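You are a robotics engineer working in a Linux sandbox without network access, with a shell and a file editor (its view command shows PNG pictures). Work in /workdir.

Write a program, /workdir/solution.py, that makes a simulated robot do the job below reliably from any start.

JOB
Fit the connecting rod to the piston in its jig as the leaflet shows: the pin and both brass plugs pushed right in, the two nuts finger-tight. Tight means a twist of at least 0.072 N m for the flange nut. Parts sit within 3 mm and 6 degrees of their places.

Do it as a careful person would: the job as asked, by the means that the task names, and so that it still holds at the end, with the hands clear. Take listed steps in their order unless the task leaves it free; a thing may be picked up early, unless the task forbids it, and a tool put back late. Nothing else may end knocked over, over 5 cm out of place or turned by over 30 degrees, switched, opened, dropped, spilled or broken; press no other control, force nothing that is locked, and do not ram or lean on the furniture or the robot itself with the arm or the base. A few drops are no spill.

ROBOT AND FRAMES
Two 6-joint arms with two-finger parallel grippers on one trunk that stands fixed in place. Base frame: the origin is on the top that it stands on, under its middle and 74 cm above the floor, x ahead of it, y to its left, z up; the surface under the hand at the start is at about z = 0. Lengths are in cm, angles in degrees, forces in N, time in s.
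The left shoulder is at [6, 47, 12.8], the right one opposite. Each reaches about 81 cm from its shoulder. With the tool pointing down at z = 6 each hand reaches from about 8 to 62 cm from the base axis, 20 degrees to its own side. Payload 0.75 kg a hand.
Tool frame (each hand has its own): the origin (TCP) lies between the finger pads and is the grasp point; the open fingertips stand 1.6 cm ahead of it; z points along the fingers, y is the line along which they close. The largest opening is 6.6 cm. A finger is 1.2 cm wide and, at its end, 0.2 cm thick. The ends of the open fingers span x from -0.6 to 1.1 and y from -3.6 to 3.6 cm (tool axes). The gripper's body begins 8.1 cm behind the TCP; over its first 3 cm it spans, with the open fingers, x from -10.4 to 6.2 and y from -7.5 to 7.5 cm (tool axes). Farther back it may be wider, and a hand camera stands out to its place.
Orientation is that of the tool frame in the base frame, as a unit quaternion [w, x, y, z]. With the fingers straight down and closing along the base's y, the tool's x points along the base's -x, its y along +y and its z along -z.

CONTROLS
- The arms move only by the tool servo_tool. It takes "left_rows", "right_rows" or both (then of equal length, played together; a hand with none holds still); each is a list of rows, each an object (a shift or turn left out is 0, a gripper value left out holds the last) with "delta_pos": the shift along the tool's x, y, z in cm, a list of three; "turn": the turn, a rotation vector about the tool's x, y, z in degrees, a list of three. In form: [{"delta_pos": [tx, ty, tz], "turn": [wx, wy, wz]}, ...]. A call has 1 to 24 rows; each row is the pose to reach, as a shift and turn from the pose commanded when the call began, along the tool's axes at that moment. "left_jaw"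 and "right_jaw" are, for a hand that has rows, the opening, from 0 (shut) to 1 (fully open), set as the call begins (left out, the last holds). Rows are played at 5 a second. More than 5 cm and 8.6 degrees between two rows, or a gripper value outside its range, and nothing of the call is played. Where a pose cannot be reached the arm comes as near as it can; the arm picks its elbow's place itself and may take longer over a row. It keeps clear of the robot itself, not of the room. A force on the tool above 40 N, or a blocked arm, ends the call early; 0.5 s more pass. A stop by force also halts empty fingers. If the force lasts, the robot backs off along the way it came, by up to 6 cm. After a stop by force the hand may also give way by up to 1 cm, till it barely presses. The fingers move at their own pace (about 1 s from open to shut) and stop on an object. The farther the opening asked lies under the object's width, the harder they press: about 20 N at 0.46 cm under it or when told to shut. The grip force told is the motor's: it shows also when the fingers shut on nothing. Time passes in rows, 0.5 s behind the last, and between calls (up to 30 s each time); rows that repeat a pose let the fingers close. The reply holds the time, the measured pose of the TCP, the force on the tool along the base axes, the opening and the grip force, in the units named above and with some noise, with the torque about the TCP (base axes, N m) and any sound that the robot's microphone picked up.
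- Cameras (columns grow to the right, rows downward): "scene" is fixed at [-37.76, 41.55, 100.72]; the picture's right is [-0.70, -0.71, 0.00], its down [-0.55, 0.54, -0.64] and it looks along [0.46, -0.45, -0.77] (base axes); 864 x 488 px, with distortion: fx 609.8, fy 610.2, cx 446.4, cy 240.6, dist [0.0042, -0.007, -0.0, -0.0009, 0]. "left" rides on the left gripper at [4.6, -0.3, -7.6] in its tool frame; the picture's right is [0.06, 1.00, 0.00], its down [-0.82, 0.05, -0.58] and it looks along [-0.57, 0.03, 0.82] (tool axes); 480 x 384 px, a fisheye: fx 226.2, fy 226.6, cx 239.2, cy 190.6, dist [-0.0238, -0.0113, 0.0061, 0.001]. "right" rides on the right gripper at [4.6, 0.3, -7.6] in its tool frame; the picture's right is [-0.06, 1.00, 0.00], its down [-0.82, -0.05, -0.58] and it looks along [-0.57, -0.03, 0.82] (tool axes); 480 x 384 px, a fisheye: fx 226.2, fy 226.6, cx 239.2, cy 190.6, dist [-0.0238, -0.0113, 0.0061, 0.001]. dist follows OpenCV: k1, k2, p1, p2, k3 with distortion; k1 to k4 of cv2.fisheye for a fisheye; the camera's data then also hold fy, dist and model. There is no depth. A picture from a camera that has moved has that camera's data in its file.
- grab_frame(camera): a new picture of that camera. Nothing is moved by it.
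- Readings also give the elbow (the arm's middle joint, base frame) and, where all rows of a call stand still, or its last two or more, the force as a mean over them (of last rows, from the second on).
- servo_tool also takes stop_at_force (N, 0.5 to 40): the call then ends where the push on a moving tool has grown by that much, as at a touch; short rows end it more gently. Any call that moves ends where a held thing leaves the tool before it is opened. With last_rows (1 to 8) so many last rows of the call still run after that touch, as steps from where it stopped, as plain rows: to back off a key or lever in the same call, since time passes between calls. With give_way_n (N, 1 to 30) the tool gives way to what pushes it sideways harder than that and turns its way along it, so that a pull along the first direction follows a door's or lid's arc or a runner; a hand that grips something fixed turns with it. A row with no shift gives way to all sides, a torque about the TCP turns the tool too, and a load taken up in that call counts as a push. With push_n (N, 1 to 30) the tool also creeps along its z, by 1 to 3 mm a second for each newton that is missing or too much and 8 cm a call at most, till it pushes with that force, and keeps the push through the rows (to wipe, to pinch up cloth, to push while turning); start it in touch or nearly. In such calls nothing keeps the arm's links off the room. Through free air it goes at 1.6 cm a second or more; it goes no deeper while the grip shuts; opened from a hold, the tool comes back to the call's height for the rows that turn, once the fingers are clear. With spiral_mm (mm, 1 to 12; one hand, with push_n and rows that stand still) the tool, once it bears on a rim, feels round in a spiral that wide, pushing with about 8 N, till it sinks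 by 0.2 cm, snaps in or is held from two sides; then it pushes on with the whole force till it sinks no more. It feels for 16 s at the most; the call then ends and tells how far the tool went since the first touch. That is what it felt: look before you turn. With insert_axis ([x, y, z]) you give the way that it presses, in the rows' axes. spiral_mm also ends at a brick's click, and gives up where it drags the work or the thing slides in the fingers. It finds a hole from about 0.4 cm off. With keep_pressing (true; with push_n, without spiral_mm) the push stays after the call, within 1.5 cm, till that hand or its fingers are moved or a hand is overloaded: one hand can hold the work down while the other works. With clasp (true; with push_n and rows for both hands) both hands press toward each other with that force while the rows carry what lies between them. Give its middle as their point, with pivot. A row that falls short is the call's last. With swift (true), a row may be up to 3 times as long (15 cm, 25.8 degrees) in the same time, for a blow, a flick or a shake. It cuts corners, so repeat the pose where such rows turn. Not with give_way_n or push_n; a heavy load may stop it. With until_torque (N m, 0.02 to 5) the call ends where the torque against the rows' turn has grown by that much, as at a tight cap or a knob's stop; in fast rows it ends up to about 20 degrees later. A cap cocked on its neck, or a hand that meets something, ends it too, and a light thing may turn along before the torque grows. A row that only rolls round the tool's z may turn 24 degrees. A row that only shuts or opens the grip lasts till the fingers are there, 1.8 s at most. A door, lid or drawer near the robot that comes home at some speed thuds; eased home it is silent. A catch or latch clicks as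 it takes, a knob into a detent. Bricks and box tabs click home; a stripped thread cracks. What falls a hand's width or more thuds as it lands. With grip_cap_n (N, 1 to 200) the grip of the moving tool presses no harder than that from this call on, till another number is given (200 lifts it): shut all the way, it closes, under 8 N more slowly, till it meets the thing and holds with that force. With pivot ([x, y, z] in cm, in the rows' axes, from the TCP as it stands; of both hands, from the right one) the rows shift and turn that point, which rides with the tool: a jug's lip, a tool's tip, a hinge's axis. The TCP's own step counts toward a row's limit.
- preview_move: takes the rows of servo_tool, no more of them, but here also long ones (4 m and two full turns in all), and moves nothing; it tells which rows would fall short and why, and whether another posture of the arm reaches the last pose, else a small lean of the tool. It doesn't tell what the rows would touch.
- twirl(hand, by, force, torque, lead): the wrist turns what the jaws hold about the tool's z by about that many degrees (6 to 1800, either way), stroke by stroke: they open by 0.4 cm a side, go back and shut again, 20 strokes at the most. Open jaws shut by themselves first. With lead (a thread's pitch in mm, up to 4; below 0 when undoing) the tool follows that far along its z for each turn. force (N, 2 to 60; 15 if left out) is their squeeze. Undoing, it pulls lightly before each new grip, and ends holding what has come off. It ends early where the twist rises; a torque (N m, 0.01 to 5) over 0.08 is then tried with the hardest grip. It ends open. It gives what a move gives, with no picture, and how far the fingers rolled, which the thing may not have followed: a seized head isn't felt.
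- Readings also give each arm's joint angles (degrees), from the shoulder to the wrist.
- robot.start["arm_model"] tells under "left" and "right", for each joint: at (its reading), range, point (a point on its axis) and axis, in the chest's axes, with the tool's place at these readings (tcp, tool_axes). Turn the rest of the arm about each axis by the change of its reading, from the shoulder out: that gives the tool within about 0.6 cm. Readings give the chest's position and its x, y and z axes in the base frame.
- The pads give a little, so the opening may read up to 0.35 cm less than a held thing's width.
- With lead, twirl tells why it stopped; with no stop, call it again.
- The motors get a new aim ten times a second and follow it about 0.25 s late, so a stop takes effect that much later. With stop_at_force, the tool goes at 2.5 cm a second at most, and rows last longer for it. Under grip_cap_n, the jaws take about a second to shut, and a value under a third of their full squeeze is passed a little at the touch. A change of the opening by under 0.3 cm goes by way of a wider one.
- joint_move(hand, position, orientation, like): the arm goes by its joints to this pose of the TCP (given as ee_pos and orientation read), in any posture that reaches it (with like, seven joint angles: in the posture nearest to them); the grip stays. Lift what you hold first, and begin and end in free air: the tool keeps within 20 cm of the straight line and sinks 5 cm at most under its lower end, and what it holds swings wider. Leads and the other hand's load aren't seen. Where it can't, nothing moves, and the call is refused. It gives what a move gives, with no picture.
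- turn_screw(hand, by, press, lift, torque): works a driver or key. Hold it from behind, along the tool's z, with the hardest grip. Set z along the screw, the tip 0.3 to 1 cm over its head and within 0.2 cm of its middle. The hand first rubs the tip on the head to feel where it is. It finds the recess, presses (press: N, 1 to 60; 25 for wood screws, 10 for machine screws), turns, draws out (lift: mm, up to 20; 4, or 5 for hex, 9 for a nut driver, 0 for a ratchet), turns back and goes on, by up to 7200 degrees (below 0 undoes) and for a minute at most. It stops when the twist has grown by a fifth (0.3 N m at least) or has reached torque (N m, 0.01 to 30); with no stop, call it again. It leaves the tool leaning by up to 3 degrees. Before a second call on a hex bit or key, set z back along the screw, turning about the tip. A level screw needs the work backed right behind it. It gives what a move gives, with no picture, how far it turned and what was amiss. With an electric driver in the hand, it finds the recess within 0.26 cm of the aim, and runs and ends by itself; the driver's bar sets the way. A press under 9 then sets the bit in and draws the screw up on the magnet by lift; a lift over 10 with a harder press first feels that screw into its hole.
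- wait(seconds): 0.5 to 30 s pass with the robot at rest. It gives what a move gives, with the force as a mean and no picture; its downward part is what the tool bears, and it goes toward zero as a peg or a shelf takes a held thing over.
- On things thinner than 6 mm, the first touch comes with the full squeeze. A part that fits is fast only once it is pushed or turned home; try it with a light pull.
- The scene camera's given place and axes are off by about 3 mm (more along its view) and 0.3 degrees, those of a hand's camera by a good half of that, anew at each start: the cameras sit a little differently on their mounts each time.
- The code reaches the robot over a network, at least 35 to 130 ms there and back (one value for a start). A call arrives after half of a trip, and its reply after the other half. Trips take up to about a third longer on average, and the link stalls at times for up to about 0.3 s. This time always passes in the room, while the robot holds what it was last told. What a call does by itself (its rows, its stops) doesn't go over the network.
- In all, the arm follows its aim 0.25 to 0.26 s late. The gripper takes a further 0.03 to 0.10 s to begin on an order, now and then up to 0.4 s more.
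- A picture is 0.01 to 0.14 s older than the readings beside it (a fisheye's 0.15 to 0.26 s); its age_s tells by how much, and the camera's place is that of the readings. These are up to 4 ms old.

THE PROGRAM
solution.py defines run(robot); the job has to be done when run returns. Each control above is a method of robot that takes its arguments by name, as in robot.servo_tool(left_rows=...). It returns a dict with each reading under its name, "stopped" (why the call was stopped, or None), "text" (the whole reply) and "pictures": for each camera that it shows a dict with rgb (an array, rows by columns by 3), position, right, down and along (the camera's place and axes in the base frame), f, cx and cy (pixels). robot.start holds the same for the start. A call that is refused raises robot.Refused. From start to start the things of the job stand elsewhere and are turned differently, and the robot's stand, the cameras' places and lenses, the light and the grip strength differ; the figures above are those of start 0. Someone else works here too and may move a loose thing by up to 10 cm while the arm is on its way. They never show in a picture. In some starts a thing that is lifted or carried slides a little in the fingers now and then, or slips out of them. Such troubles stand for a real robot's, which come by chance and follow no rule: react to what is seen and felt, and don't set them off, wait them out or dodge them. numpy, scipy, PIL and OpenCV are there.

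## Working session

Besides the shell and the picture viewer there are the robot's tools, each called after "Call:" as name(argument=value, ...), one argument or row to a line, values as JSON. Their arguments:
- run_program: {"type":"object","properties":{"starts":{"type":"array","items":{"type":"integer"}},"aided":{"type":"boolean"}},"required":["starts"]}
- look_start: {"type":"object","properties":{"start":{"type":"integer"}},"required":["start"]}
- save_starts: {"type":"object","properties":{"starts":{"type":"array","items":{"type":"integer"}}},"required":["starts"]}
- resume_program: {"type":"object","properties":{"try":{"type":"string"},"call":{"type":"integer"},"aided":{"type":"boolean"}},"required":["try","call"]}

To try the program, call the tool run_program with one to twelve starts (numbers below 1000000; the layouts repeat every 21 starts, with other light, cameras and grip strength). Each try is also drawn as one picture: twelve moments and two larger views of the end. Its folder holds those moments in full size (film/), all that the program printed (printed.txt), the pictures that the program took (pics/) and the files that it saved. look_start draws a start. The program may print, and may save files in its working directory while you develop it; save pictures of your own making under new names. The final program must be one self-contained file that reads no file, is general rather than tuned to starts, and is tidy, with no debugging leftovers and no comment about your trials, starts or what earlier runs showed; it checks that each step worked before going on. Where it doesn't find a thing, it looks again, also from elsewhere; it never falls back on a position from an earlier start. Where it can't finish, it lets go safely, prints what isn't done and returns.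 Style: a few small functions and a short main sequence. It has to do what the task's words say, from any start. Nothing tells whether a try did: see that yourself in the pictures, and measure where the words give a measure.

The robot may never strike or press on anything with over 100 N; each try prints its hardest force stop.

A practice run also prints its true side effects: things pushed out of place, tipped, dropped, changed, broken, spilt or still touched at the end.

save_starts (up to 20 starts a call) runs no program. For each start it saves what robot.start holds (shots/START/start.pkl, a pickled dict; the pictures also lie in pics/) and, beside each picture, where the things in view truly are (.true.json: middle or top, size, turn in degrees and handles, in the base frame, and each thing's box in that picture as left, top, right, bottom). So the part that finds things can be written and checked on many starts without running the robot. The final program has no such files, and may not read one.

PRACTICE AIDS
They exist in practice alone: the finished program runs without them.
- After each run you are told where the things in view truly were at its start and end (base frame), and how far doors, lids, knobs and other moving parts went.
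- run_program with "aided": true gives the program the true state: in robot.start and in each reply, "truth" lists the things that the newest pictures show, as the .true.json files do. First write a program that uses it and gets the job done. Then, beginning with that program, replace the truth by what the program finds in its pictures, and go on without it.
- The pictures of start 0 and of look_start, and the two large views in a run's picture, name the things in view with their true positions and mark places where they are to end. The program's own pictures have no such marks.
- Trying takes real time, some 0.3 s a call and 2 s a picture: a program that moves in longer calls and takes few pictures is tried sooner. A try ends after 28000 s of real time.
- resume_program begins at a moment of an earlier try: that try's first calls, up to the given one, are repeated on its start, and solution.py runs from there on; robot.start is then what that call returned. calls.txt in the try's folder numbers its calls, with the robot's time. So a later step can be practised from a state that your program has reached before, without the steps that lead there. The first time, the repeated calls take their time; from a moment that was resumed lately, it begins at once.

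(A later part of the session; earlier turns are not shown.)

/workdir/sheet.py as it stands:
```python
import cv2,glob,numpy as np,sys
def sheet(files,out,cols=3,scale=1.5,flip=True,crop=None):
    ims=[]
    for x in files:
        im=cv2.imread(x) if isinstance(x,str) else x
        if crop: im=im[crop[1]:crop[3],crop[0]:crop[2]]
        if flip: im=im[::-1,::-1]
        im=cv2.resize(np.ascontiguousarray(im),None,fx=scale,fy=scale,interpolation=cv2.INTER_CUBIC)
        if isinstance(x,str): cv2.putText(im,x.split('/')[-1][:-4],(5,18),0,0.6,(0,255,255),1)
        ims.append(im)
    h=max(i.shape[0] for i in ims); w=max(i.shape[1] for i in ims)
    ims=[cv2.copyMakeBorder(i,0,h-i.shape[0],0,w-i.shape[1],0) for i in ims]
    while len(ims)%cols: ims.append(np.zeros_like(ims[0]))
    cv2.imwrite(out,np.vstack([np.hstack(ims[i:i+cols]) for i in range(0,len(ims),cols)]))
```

```bash
cd /workdir; head -24 runs/006_start0/printed.txt | cut -c1-130; python3 -c "
import pickle,json
o=pickle.load(open('runs/006_start0/out.pkl','rb'))
known=None
for i,(n,r,g) in enumerate(o):
    ex=[l for l in r['text'].split('\n') if not l.startswith(('left_','right_','chest','time_s')) and 'joints allow' not in l]
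    if ex and i<24: print(i,ex)
for a,b in [(0,21),(0,42),(1,22),(5,26),(14,35),(14,56)]:
    A={(t['name'],tuple(t['centre']),t['yaw'],t['tilt']) for t in json.load(open(f'shots/{a}/pics/000_scene.true.json'))['things']}
    B={(t['name'],tuple(t['centre']),t['yaw'],t['tilt']) for t in json.load(open(f'shots/{b}/pics/000_scene.true.json'))['things']}
    print(a,b,len(A&B),A-B,B-A)
    for s in (a,b):
        d=pickle.load(open(f'shots/{s}/start.pkl','rb')); print('  ',d['pictures']['scene']['position'],d['pictures']['scene']['f'],d['pictures']['left']['f'],d['pictures']['left']['cx'],d['pictures']['left']['dist'],d['left_ee_pos'])
"
```

```text
90 90 [16.  -2.8 23.4] None [16.07, -2.91, 23.2] [78.9, 36.1, 0.0, 37.1, -4.7, 124.2, -12.7]
90 70 [16.  -7.2 21.4] None [15.88, -7.0, 20.51] [76.2, 9.3, 0.0, 82.6, -0.1, 86.7, -14.1]
90 50 [ 16.  -10.   18.4] None [15.94, -10.09, 17.77] [71.7, -7.7, 0.0, 111.2, 7.5, 55.7, -21.3]
90 30 [ 16.  -12.   15.6] None [15.83, -12.03, 15.23] [65.4, -17.3, 0.0, 133.4, 35.4, 29.2, -51.2]
90 10 [ 16.  -14.9  12.9] None [16.04, -14.91, 13.21] [55.1, -19.0, 0.0, 153.0, 109.8, 32.7, -131.4]
90 0 [ 16.  -12.4  11.2] None [16.33, -12.29, 11.22] [57.0, -4.4, 0.0, 154.3, 136.8, 48.4, -159.4]
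90 15 [16.  -9.6 12.5] None [16.18, -9.97, 11.71] [63.5, -9.4, 0.0, 142.9, 107.4, 22.9, -124.2]
60 10 [ 10.1 -15.2  13.3] None [14.2, -11.93, 12.66] [75.6, -17.2, 0.0, 149.9, 169.5, 12.2, -171.7]
60 35 [ 12.  -12.   17.3] None [14.27, -11.56, 12.81] [76.3, -17.3, 0.0, 145.9, 159.5, 3.0, -161.5]
30 45 [ 9.1 -9.  20. ] None [14.18, -11.58, 12.76] [76.7, -17.3, 0.0, 145.5, 158.7, 1.6, -160.5]
60 60 [13.6 -9.2 21.7] None [14.18, -11.56, 12.78] [76.7, -17.3, 0.0, 145.4, 158.7, 1.6, -160.5]
120 60 [18.4 -9.2 21.7] None [14.15, -11.55, 12.81] [76.7, -17.3, 0.0, 145.4, 157.8, 1.6, -160.6]
120 35 [ 20.  -12.   17.3] None [14.29, -10.86, 11.87] [75.2, -12.0, 0.0, 151.3, 171.0, 23.5, -175.4]
120 10 [ 21.4 -14.4  13.1] None [14.52, -10.99, 11.09] [73.7, -8.3, 0.0, 153.8, 170.1, 33.5, -175.1]
150 30 [24.3 -9.8 17.1] None [19.09, -10.14, 14.84] [52.9, -6.3, 0.0, 125.7, 56.6, 44.9, -95.1]
150 55 [21.1 -7.9 21.2] None [18.31, -7.04, 19.22] [67.1, 0.2, 0.0, 99.3, 13.6, 63.4, -47.8]
120 50 [17.5 -7.7 21.1] None [15.8, -4.21, 18.91] [77.0, -0.8, 0.0, 102.7, 0.3, 51.4, -3.3]
90 80 [16.  -4.  20.7] None [16.6, -0.4, 19.09] [76.4, 26.2, 0.0, 60.0, 2.0, 96.0, 25.8]
60 50 [14.5 -7.7 21.1] None [13.27, -2.04, 18.65] [91.0, 11.0, 0.0, 87.8, -25.1, 71.5, 77.6]
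90 90 [ 13.5 -18.4   4.2] None [5.1, -8.44, 3.45] [86.1, 22.7, 0.0, 98.6, 10.8, 71.7, 29.2]
90 60 [ 13.5 -20.2   4.2] stopped in row 3 (right hand): the force on the tool passed its limit at 41 N (the readings are from aft
90 35 [ 13.5 -20.6   3. ] stopped in row 3 (right hand): the force on the tool passed its limit at 70 N (the readings are from aft
45 35 [ 12.6 -20.3   3. ] stopped in row 1 (right hand): the arm was blocked (hand on the robot's body); the commanded pose is now
135 35 [ 14.4 -20.3   3. ] stopped in row 7 (right hand): the arm was blocked (hand on something outside); the commanded pose is n
7 ['right hand out of reach, approached as far as the arm can: row 2 (row 2: joint 6 at its end (1 is at the shoulder); short by 1.1 cm and 4.0 degrees)']
8 ["right hand out of reach, approached as far as the arm can: row 1 (row 1: the arm can't take that pose from this posture; short by 0.4 cm and 2.0 degrees)"]
9 ["right hand out of reach, approached as far as the arm can: row 1 (row 1: the arm can't take that pose from this posture; short by 1.2 cm and 7.0 degrees)"]
10 ["right hand out of reach, approached as far as the arm can: row 1 (row 1: the arm can't take that pose from this posture; short by 0.9 cm and 6.0 degrees)"]
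11 ["right hand out of reach, approached as far as the arm can: row 1 (row 1: the arm can't take that pose from this posture; short by 0.6 cm and 7.0 degrees)"]
12 ['right hand out of reach, approached as far as the arm can: row 2 (row 2: joint 6 at its end (1 is at the shoulder); short by 0.8 cm and 3.0 degrees)']
13 ['right hand out of reach, approached as far as the arm can: row 1 (row 1: joint 6 at its end (1 is at the shoulder); short by 0.5 cm and 2.0 degrees)']
19 ["right hand out of reach, approached as far as the arm can: row 4 (row 4: the arm would meet the robot's body; short by 1.5 cm and 3.0 degrees)"]
20 ['stops so far: 1, the hardest at 41 N', "stopped in row 3 (right hand): the force on the tool passed its limit at 41 N (the readings are from after the stop) (hand on the robot's body); the commanded pose is now the measured one"]
21 ['stops so far: 2, the hardest at 70 N', "stopped in row 3 (right hand): the force on the tool passed its limit at 70 N (the readings are from after the stop) (hand on the robot's body); the commanded pose is now the measured one"]
22 ['stops so far: 3, the hardest at 70 N', "stopped in row 1 (right hand): the arm was blocked (hand on the robot's body); the commanded pose is now the measured one"]
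23 ['the right wrist leant on something, up to 39 N', 'hardest press of base, trunk or arm so far: 31 N', 'stops so far: 4, the hardest at 70 N', 'stopped in row 7 (right hand): the arm was blocked (hand on something outside); the commanded pose is now the measured one']
0 21 10 {('connecting rod', (30.3, 6.1, 9.0), -74.0, 0), ('pin plug', (11.5, 32.6, 0.7), 94.0, 160), ('nut holder', (9.0, -34.0, 0.9), -90.0, 0), ('piston', (16.0, -5.0, 7.1), -90.0, 0), ('flange nut', (20.1, -43.4, 0.5), -81.0, 0)} {('pin plug', (11.6, 32.6, 0.7), 94.0, 160), ('connecting rod', (30.3, 6.0, 9.0), -74.0, 0), ('flange nut', (20.1, -43.5, 0.5), -81.0, 0)}
   [-37.76  41.55 100.72] 609.8 226.2 239.2 [-0.0238 -0.0113  0.0061  0.001 ] [30.04, 47.1, 32.39]
   [-36.91  47.85  94.34] 593.1 226.2 239.2 [-0.0238 -0.0113  0.0061  0.001 ] [39.61, 47.14, 26.32]
0 42 12 {('pin plug', (11.5, 32.6, 0.7), 94.0, 160), ('flange nut', (20.1, -43.4, 0.5), -81.0, 0), ('connecting rod', (30.3, 6.1, 9.0), -74.0, 0)} {('pin plug', (11.6, 32.6, 0.7), 94.0, 160), ('connecting rod', (30.3, 6.0, 9.0), -74.0, 0), ('flange nut', (20.1, -43.5, 0.5), -81.0, 0)}
   [-37.76  41.55 100.72] 609.8 226.2 239.2 [-0.0238 -0.0113  0.0061  0.001 ] [30.04, 47.1, 32.39]
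   [-67.74  56.23  42.71] 663.0 226.2 239.2 [-0.0238 -0.0113  0.0061  0.001 ] [39.59, 47.12, 26.4]
1 22 13 {('pin plug', (22.4, -40.8, 1.4), -41.0, 17)} {('pin plug', (22.3, -40.8, 1.4), -41.0, 17)}
   [63.63 64.33 74.35] 588.7 226.2 239.2 [-0.0238 -0.0113  0.0061  0.001 ] [25.95, 12.98, 30.53]
   [ 65.7  117.62  39.83] 663.0 226.2 239.2 [-0.0238 -0.0113  0.0061  0.001 ] [31.19, 16.76, 26.8]
5 26 15 set() set()
   [-22.04 -34.54  94.19] 622.5 226.2 239.2 [-0.0238 -0.0113  0.0061  0.001 ] [33.0, 12.59, 26.71]
   [-35.75 -66.5  111.97] 663.0 226.2 239.2 [-0.0238 -0.0113  0.0061  0.001 ] [28.09, 6.58, 26.68]
14 35 14 {('piston', (16.0, 0.0, 7.1), -90.0, 0)} set()
   [-39.93  41.91  96.65] 558.3 226.2 239.2 [-0.0238 -0.0113  0.0061  0.001 ] [29.97, 46.9, 30.75]
   [-27.06 -58.3   92.43] 541.6 226.2 239.2 [-0.0238 -0.0113  0.0061  0.001 ] [30.03, 46.96, 32.38]
14 56 13 {('piston', (16.0, 0.0, 7.1), -90.0, 0), ('leaflet', (40.8, -30.3, 13.3), -82.0, 0)} {('rod holder', (32.5, 9.9, 6.1), -92.0, 0), ('leaflet', (40.8, -30.4, 13.3), -82.0, 0)}
   [-39.93  41.91  96.65] 558.3 226.2 239.2 [-0.0238 -0.0113  0.0061  0.001 ] [29.97, 46.9, 30.75]
   [-60.88  65.91  38.28] 663.0 226.2 239.2 [-0.0238 -0.0113  0.0061  0.001 ] [39.57, 46.84, 26.33]
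```

```bash
cd /workdir; python3 -c "
from sheet import *
import pickle
o=pickle.load(open('runs/006_start0/out.pkl','rb'))
ims=[o[i][2]['pictures'][o[i][0]]['rgb'][:,:,::-1] for i in [0,1,2,3,5,6,14,16]]
sheet(ims,'tmp/a.png',4,2.1,True,(130,0,350,290))
"
```

```text
(no output)
```

View /workdir/tmp/a.png

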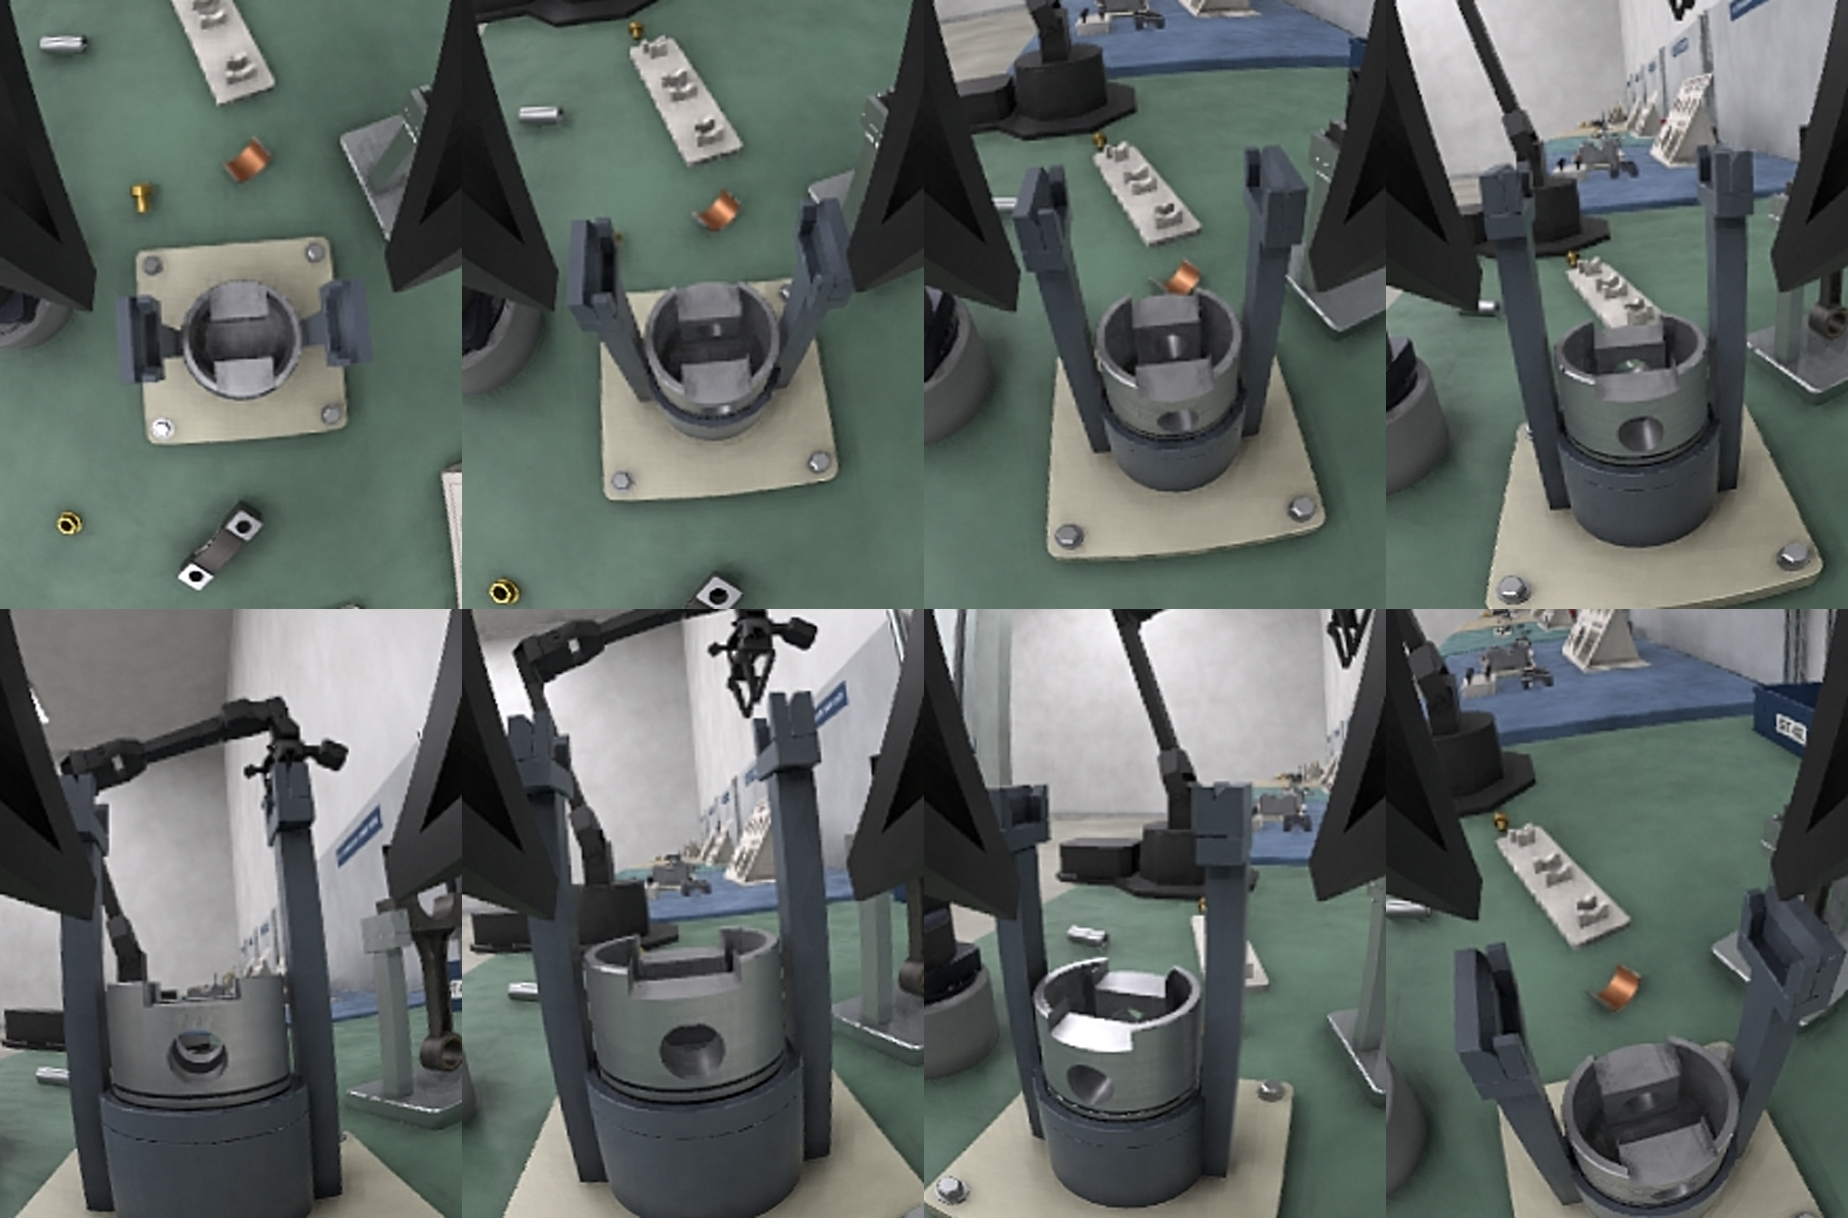

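```bash
cd /workdir; cat > kin.py <<'EOF'
import numpy as np, cv2, time
from scipy.spatial.transform import Rotation
def spin(v): return Rotation.from_rotvec(np.radians(v)).as_matrix()
def rotvec(R): return np.degrees(Rotation.from_matrix(R).as_rotvec())
def _rot(i,a):
    c,s=np.cos(np.radians(a)),np.sin(np.radians(a)); R=np.eye(3); j,k=(i+1)%3,(i+2)%3
    R[j,j]=R[k,k]=c; R[k,j]=s; R[j,k]=-s; return R
def Rx(a): return _rot(0,a)
def Ry(a): return _rot(1,a)
def Rz(a): return _rot(2,a)
def pose(p=(0,0,0),R=np.eye(3)):
    T=np.eye(4); T[:3,:3]=R; T[:3,3]=p; return T
inv=np.linalg.inv
DOWN=np.diag([-1.,1,-1])
TOOL=np.array([[0,0,1.],[0,1,0],[-1,0,0]])
LO=np.array([-175,-104,2,-175,-105,-175.]); HI=np.array([175,70,178,175,126,175.])
def reading(r,n):
    q=r[n+'_orientation']; return pose(r[n+'_ee_pos'],Rotation.from_quat([*q[1:],q[0]]).as_matrix())
def joints(r,n):
    s=1 if n=='right' else -1
    return np.array(r[n+'_joint angles'])[[0,1,3,4,5,6]]*[s,1,1,s,1,s]
def shoulder(n): return np.array([6,47. if n=='left' else -47.,12.79])
def fk(n,q):
    R=Rz(q[0])@Ry(q[1]); p=shoulder(n)+R@[6,0,30]
    R=R@Ry(q[2]-90); p=p+R@[30,0,0]
    R=R@Rx(q[3])@Ry(q[4])@Rx(q[5])
    return pose(p+R@[19.97,0,0],R@TOOL)
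def ik(n,T,near=None):
    w=T[:3,3]-19.97*T[:3,2]-shoulder(n); a=np.hypot(6,30); d=np.linalg.norm(w)
    if d>a+30-.05: return None
    q1=np.degrees(np.arctan2(w[1],w[0])); el=np.degrees(np.arctan2(w[2],np.hypot(w[0],w[1])))
    up=el+np.degrees(np.arccos((a*a+d*d-900)/(2*a*d))); fore=el-np.degrees(np.arccos((900+d*d-a*a)/(60*d)))
    q2=90-up-np.degrees(np.arctan2(6,30)); q3=90-fore-q2
    M=(Rz(q1)@Ry(-fore)).T@T[:3,:3]@TOOL.T
    q5=np.degrees(np.arccos(np.clip(M[0,0],-1,1))); q4=np.degrees(np.arctan2(M[1,0],-M[2,0])); q6=np.degrees(np.arctan2(M[0,1],M[0,2]))
    return np.array([q1,q2,q3,q4,q5,q6])
def ok(q,m=2): return q is not None and (q>LO+m).all() and (q<HI-m).all()
class Arm:
    def __init__(s,robot,name):
        s.r=robot; s.n=name; s.last=robot.start; s.cmd=reading(robot.start,name)
    def meas(s): return reading(s.last,s.n)
    def rows(s,Ts,jaw=None,**kw):
        for k in range(0,len(Ts),24):
            ds=[inv(s.cmd)@T for T in Ts[k:k+24]]
            a={s.n+'_rows':[{'delta_pos':d[:3,3].tolist(),'turn':rotvec(d[:3,:3]).tolist()} for d in ds]}
            if jaw is not None: a[s.n+'_jaw']=jaw
            s.last=s.r.servo_tool(**a,**kw); s.cmd=Ts[k:k+24][-1]
            t=s.last['text']
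            if s.last['stopped'] or 'out of reach' in t:
                print('  !!',[l for l in t.split('\n') if not l.startswith(('left_','right_','chest','time_s')) and 'joints allow' not in l])
                s.cmd=s.meas(); break
        return s.last
    def swing(s,T,hold=2,**kw):
        q0=ik(s.n,s.cmd); q1=ik(s.n,T)
        if not ok(q1): print('unreachable',q1); return None
        fine=[fk(s.n,q0+(q1-q0)*t) for t in np.linspace(0,1,11)]
        m=max(max(np.linalg.norm(a[:3,3]-b[:3,3])/4,np.linalg.norm(rotvec(a[:3,:3].T@b[:3,:3]))/8) for a,b in zip(fine,fine[1:]))
        n=max(1,int(np.ceil(m*10)))
        return s.rows([fk(s.n,q0+(q1-q0)*min(i,n)/n) for i in range(1,n+1+hold)],**kw)
    def line(s,T,step=3.,hold=2,**kw):
        d=T[:3,3]-s.cmd[:3,3]; w=rotvec(s.cmd[:3,:3].T@T[:3,:3])
        n=max(1,int(np.ceil(max(np.linalg.norm(d)/step,np.linalg.norm(w)/8))))
        return s.rows([pose(s.cmd[:3,3]+d*min(i,n)/n,s.cmd[:3,:3]@spin(w*min(i,n)/n)) for i in range(1,n+1+hold)],**kw)
EOF
python3 -c "
from kin import *
import pickle
np.set_printoptions(precision=2,suppress=True,linewidth=150)
o=pickle.load(open('runs/006_start0/out.pkl','rb'))
E=[];C={'left':[],'right':[]}
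for n,r,g in o:
    T=reading(r,n);q=joints(r,n);D=inv(T)@fk(n,q)
    E.append(np.r_[D[:3,3],rotvec(D[:3,:3]),ik(n,T)-q if q[4]>20 else np.zeros(6)])
    p=g['pictures'][n]; c=inv(T)@pose(p['position'],np.array([p['right'],p['down'],p['along']]).T)
    C[n].append(np.r_[c[:3,3],rotvec(c[:3,:3])])
E=np.array(E);print(np.median(E,0),E.std(0))
for n in C: print(n,np.median(C[n],0),np.std(C[n],0))
"
```

```text
[-0.02  0.01  0.03 -0.01  0.04  0.01  0.   -0.05  0.06  0.    0.    0.  ] [0.03 0.03 0.02 0.06 0.05 0.08 0.04 0.06 0.06 0.07 0.05 0.08]
left [  4.51  -0.25  -7.69 -28.05 -26.51  83.67] [0.04 0.04 0.03 0.07 0.07 0.08]
right [  4.76   0.35  -7.64 -26.83 -28.57  90.26] [0.05 0.06 0.08 0.08 0.07 0.08]
```

```bash
cd /workdir; cat > solution.py <<'EOF'
import sys; sys.path.insert(0,'/workdir')
from kin import *
import pickle
CAM=np.array([4.6,0,-7.6]); 
def view(T,az,el,dist,off=17):
    R=Rz(az)@Ry(-(90-el)+off)@DOWN; d=Rz(az)@np.array([np.cos(np.radians(el)),0,-np.sin(np.radians(el))])
    return pose(np.array(T)-d*dist-R@CAM,R)
def run(robot):
    out=[]
    L=Arm(robot,'left'); a=Arm(robot,'right')
    def shot(a,T,az,el,dist,off=17):
        r=a.swing(view(T,az,el,dist,off))
        if r is None: return
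        g=robot.grab_frame(camera=a.n)
        out.append((a.n,r,g,T)); print(len(out)-1,a.n,T,az,el)
    a.swing(pose([18,-20,25],Rz(90)@DOWN))
    for T,azs in [([13.5,-19.4,1],[90,48,138]),([17,-35,1.7],[85,45]),([2.8,-18.1,.5],[90,60])]:
        a.swing(pose([T[0],T[1],15],Rz(90)@DOWN))
        shot(a,T,azs[0],85,13,15)
        for az in azs: shot(a,T,az,50,12.5,22); shot(a,T,az,25,12,32)
        a.swing(pose([T[0],T[1],15],Rz(90)@DOWN))
    a.swing(pose([25,-30,30],Rz(60)@DOWN))
    a=L
    a.swing(pose([28,25,28],Rz(-60)@DOWN))
    T=[30.3,6.1,9]
    for az,el,dist in [(-74,80,23),(-74,50,20),(-74,25,18),(-74,5,17),(-40,15,19),(-40,45,20),(-10,40,21),(-110,40,20),(-110,10,20)]:
        shot(a,T,az,el,dist,30)
    T=[30.3,6.1,13]
    for az,el,dist in [(-74,10,13),(-74,45,14),(-74,85,16),(-30,50,15)]: shot(a,T,az,el,dist,30)
    a.swing(pose([22,18,25],Rz(-90)@DOWN))
    for T,azs in [([2.8,20.1,.8],[-101,-140]),([9.9,5.4,.7],[-87,-55]),([17.4,7.5,.8],[-56,-100])]:
        a.swing(pose([T[0]+2,T[1]+6,12],Rz(-90)@DOWN))
        shot(a,T,azs[0],70,13,25)
        for az in azs: shot(a,T,az,30,12,32)
    pickle.dump(out,open('out.pkl','wb'))
EOF
```

```text
(no output)
```

Call:
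run_program(
  starts=[0],
)

```text
start 0: the program ran to its end; ended at 110 s after 85 calls; force stops 4, the hardest at 52 N; side effects: none; picture: runs/008_start0/film.png
truly, at the start (base frame, cm): connecting rod middle [30.3, 6.1, 9.0], turned -74.0 degrees; gudgeon pin middle [2.8, 20.1, 0.8], turned -11.0 degrees; pin plug middle [9.9, 5.4, 0.7], turned 93.0 degrees; pin plug middle [11.5, 32.6, 0.7], turned 94.0 degrees; rod shell middle [17.4, 7.5, 0.8], turned 124.0 degrees; setting mandrel middle [17.0, -35.0, 1.7], turned -5.0 degrees; rod cap middle [13.5, -19.4, 1.1], turned -42.0 degrees; flange nut middle [2.8, -18.1, 0.5], turned 156.0 degrees; flange nut middle [20.1, -43.4, 0.5], turned -81.0 degrees; leaflet middle [41.9, -36.0, 13.3], turned -82.0 degrees; mandrel holder middle [22.1, -32.6, 1.1], turned -72.0 degrees; nut holder middle [9.0, -34.0, 0.9], turned -90.0 degrees; blue bench bin middle [59.0, 42.0, 3.8], turned -87.0 degrees; pin holder middle [15.6, 21.7, 1.1], turned -73.0 degrees; piston middle [16.0, -5.0, 7.1], turned -90.0 degrees
truly, at the end (base frame, cm): connecting rod middle [30.3, 6.1, 9.0], turned -74.0 degrees; gudgeon pin middle [2.8, 20.1, 0.8], turned -11.0 degrees; pin plug middle [10.3, 5.4, 0.7], turned 82.0 degrees; pin plug middle [11.5, 32.6, 0.7], turned 94.0 degrees; rod shell middle [17.6, 7.7, 0.8], turned 125.0 degrees; setting mandrel middle [17.0, -35.0, 1.7], turned -5.0 degrees; rod cap middle [14.6, -19.7, 1.1], turned -18.0 degrees; flange nut middle [2.6, -17.8, 0.5], turned 155.0 degrees; flange nut middle [20.1, -43.4, 0.5], turned -81.0 degrees; pin holder middle [15.6, 21.7, 1.1], turned -73.0 degrees; rod holder middle [30.3, 6.1, 6.1], turned -74.0 degrees;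 piston middle [16.0, -5.0, 7.1], turned -90.0 degrees; leaflet middle [41.9, -36.0, 13.3], turned -82.0 degrees; mandrel holder middle [22.1, -32.6, 1.1], turned -72.0 degrees; nut holder middle [9.0, -34.0, 0.9], turned -90.0 degrees
stopped in row 5 (right hand): the force on the tool passed its limit at 40 N (the readings are from after the stop); the commanded pose is now the measured one']
0 right [13.5, -19.4, 1] 90 85
1 right [13.5, -19.4, 1] 90 50
2 right [13.5, -19.4, 1] 90 25
3 right [13.5, -19.4, 1] 48 50
4 right [13.5, -19.4, 1] 48 25
5 right [13.5, -19.4, 1] 138 50
6 right [13.5, -19.4, 1] 138 25
7 right [17, -35, 1.7] 85 85
  !! ["right hand out of reach, approached as far as the arm can: row 4 (row 4: the arm would meet the robot's body; short by 0.6 cm and 7.0 degrees)", 'stops so far: 1, the hardest at 40 N']
8 right [17, -35, 1.7] 85 50
  !! ["right hand out of reach, approached as far as the arm can: row 1 (row 1: the arm would meet the robot's body; short by 1.5 cm and 5.0 degrees)", 'stops so far: 1, the hardest at 40 N']
9 right [17, -35, 1.7] 85 25
10 right [17, -35, 1.7] 45 50
unreachable [ 60.74253627 -68.96700683 177.44113905 -13.21364103  40.2749788
  23.45741977]
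11 right [2.8, -18.1, 0.5] 90 85
12 right [2.8, -18.1, 0.5] 90 50
13 right [2.8, -18.1, 0.5] 90 25
14 right [2.8, -18.1, 0.5] 60 50
15 right [2.8, -18.1, 0.5] 60 25
unreachable [-60.56045794  38.78905002  33.17927547   5.74181288 127.38667272
  16.14969713]
16 left [30.3, 6.1, 9] -74 50
17 left [30.3, 6.1, 9] -74 25
18 left [30.3, 6.1, 9] -74 5
19 left [30.3, 6.1, 9] -40 15
20 left [30.3, 6.1, 9] -40 45
21 left [30.3, 6.1, 9] -10 40
22 left [30.3, 6.1, 9] -110 40
23 left [30.3, 6.1, 9] -110 10
24 left [30.3, 6.1, 13] -74 10
25 left [30.3, 6.1, 13] -74 45
unreachable None
26 left [30.3, 6.1, 13] -30 50
27 left [2.8, 20.1, 0.8] -101 70
28 left [2.8, 20.1, 0.8] -101 30
  !! ['stops so far: 2, the hardest at 52 N', 'stopped in row 4 (left hand): the force on the tool passed its limit at 52 N (the readings are from after the stop); the commanded pose is now the measured one']
29 left [2.8, 20.1, 0.8] -140 30
  !! ['stops so far: 3, the hardest at 52 N', 'stopped in row 5 (left hand): the force on the tool passed its limit at 40 N (the readings are from after the stop); the commanded pose is now the measured one']
30 left [9.9, 5.4, 0.7] -87 70
31 left [9.9, 5.4, 0.7] -87 30
32 left [9.9, 5.4, 0.7] -55 30
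33 left [17.4, 7.5, 0.8] -56 70
34 left [17.4, 7.5, 0.8] -56 30
  !! ['stops so far: 4, the hardest at 52 N', 'stopped in row 8 (left hand): the force on the tool passed its limit at 40 N (the readings are from after the stop); the commanded pose is now the measured one']
35 left [17.4, 7.5, 0.8] -100 30
```

```bash
cd /workdir; cat > cam.py <<'EOF'
from kin import *
def cam_pose(p): 
    u,_,vt=np.linalg.svd(np.array([p['right'],p['down'],p['along']]).T); return pose(p['position'],u@vt)
def project(p,X):
    k=p['dist']; r=np.hypot(X[...,0],X[...,1])+1e-9
    if p['model']=='fisheye':
        t=np.arctan2(r,X[...,2]); t2=t*t; s=t*(1+t2*(k[0]+t2*(k[1]+t2*(k[2]+t2*k[3]))))/r
    else:
        t2=(r/X[...,2])**2; s=(1+t2*(k[0]+t2*k[1]))/X[...,2]
    return np.stack([p['cx']+p['f']*s*X[...,0],p['cy']+p['fy']*s*X[...,1]],-1)
def rays(p,uv):
    uv=np.asarray(uv,float); x=(uv[...,0]-p['cx'])/p['f']; y=(uv[...,1]-p['cy'])/p['fy']; d=np.hypot(x,y)+1e-9; k=p['dist']; t=d
    for _ in range(6):
        t2=t*t; t=d/(1+t2*(k[0]+t2*(k[1]+t2*(k[2]+t2*k[3])))) if p['model']=='fisheye' else d/(1+t2*(k[0]+t2*k[1]))
    if p['model']!='fisheye': t=np.arctan(t)
    return np.stack([np.sin(t)*x/d,np.sin(t)*y/d,np.cos(t)],-1)
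def apply(T,X): return np.asarray(X,float)@T[:3,:3].T+T[:3,3]
EOF
python3 -c "
from sheet import *
from cam import *
import pickle
o=pickle.load(open('runs/008_start0/out.pkl','rb'))
def crop(i,h,dy=0):
    n,r,g,T=o[i];p=g['pictures'][n];u,v=project(p,apply(inv(cam_pose(p)),T)).astype(int)
    im=cv2.copyMakeBorder(p['rgb'][:,:,::-1],200,200,200,200,0); v+=dy
    return cv2.resize(im[v+200-h:v+200+h,u+200-h:u+200+h],(300,300),interpolation=cv2.INTER_CUBIC)
sheet([crop(i,75) for i in [0,1,3,4,6,7]]+[crop(i,50) for i in [10]]+[crop(i,35) for i in [11,12,13,14,15]]+[crop(i,50) for i in [27,28,29]]+[crop(i,35) for i in [30,31,32]]+[crop(i,45) for i in [33,34,35]],'tmp/a.png',6,1,True)
ims=[o[i][2]['pictures'][o[i][0]]['rgb'][:,:,::-1] for i in [16,18,19,21,23,24,25,26]]
sheet(ims,'tmp/b.png',4,2.0,True,(130,0,350,290))
"
```

```text
(no output)
```

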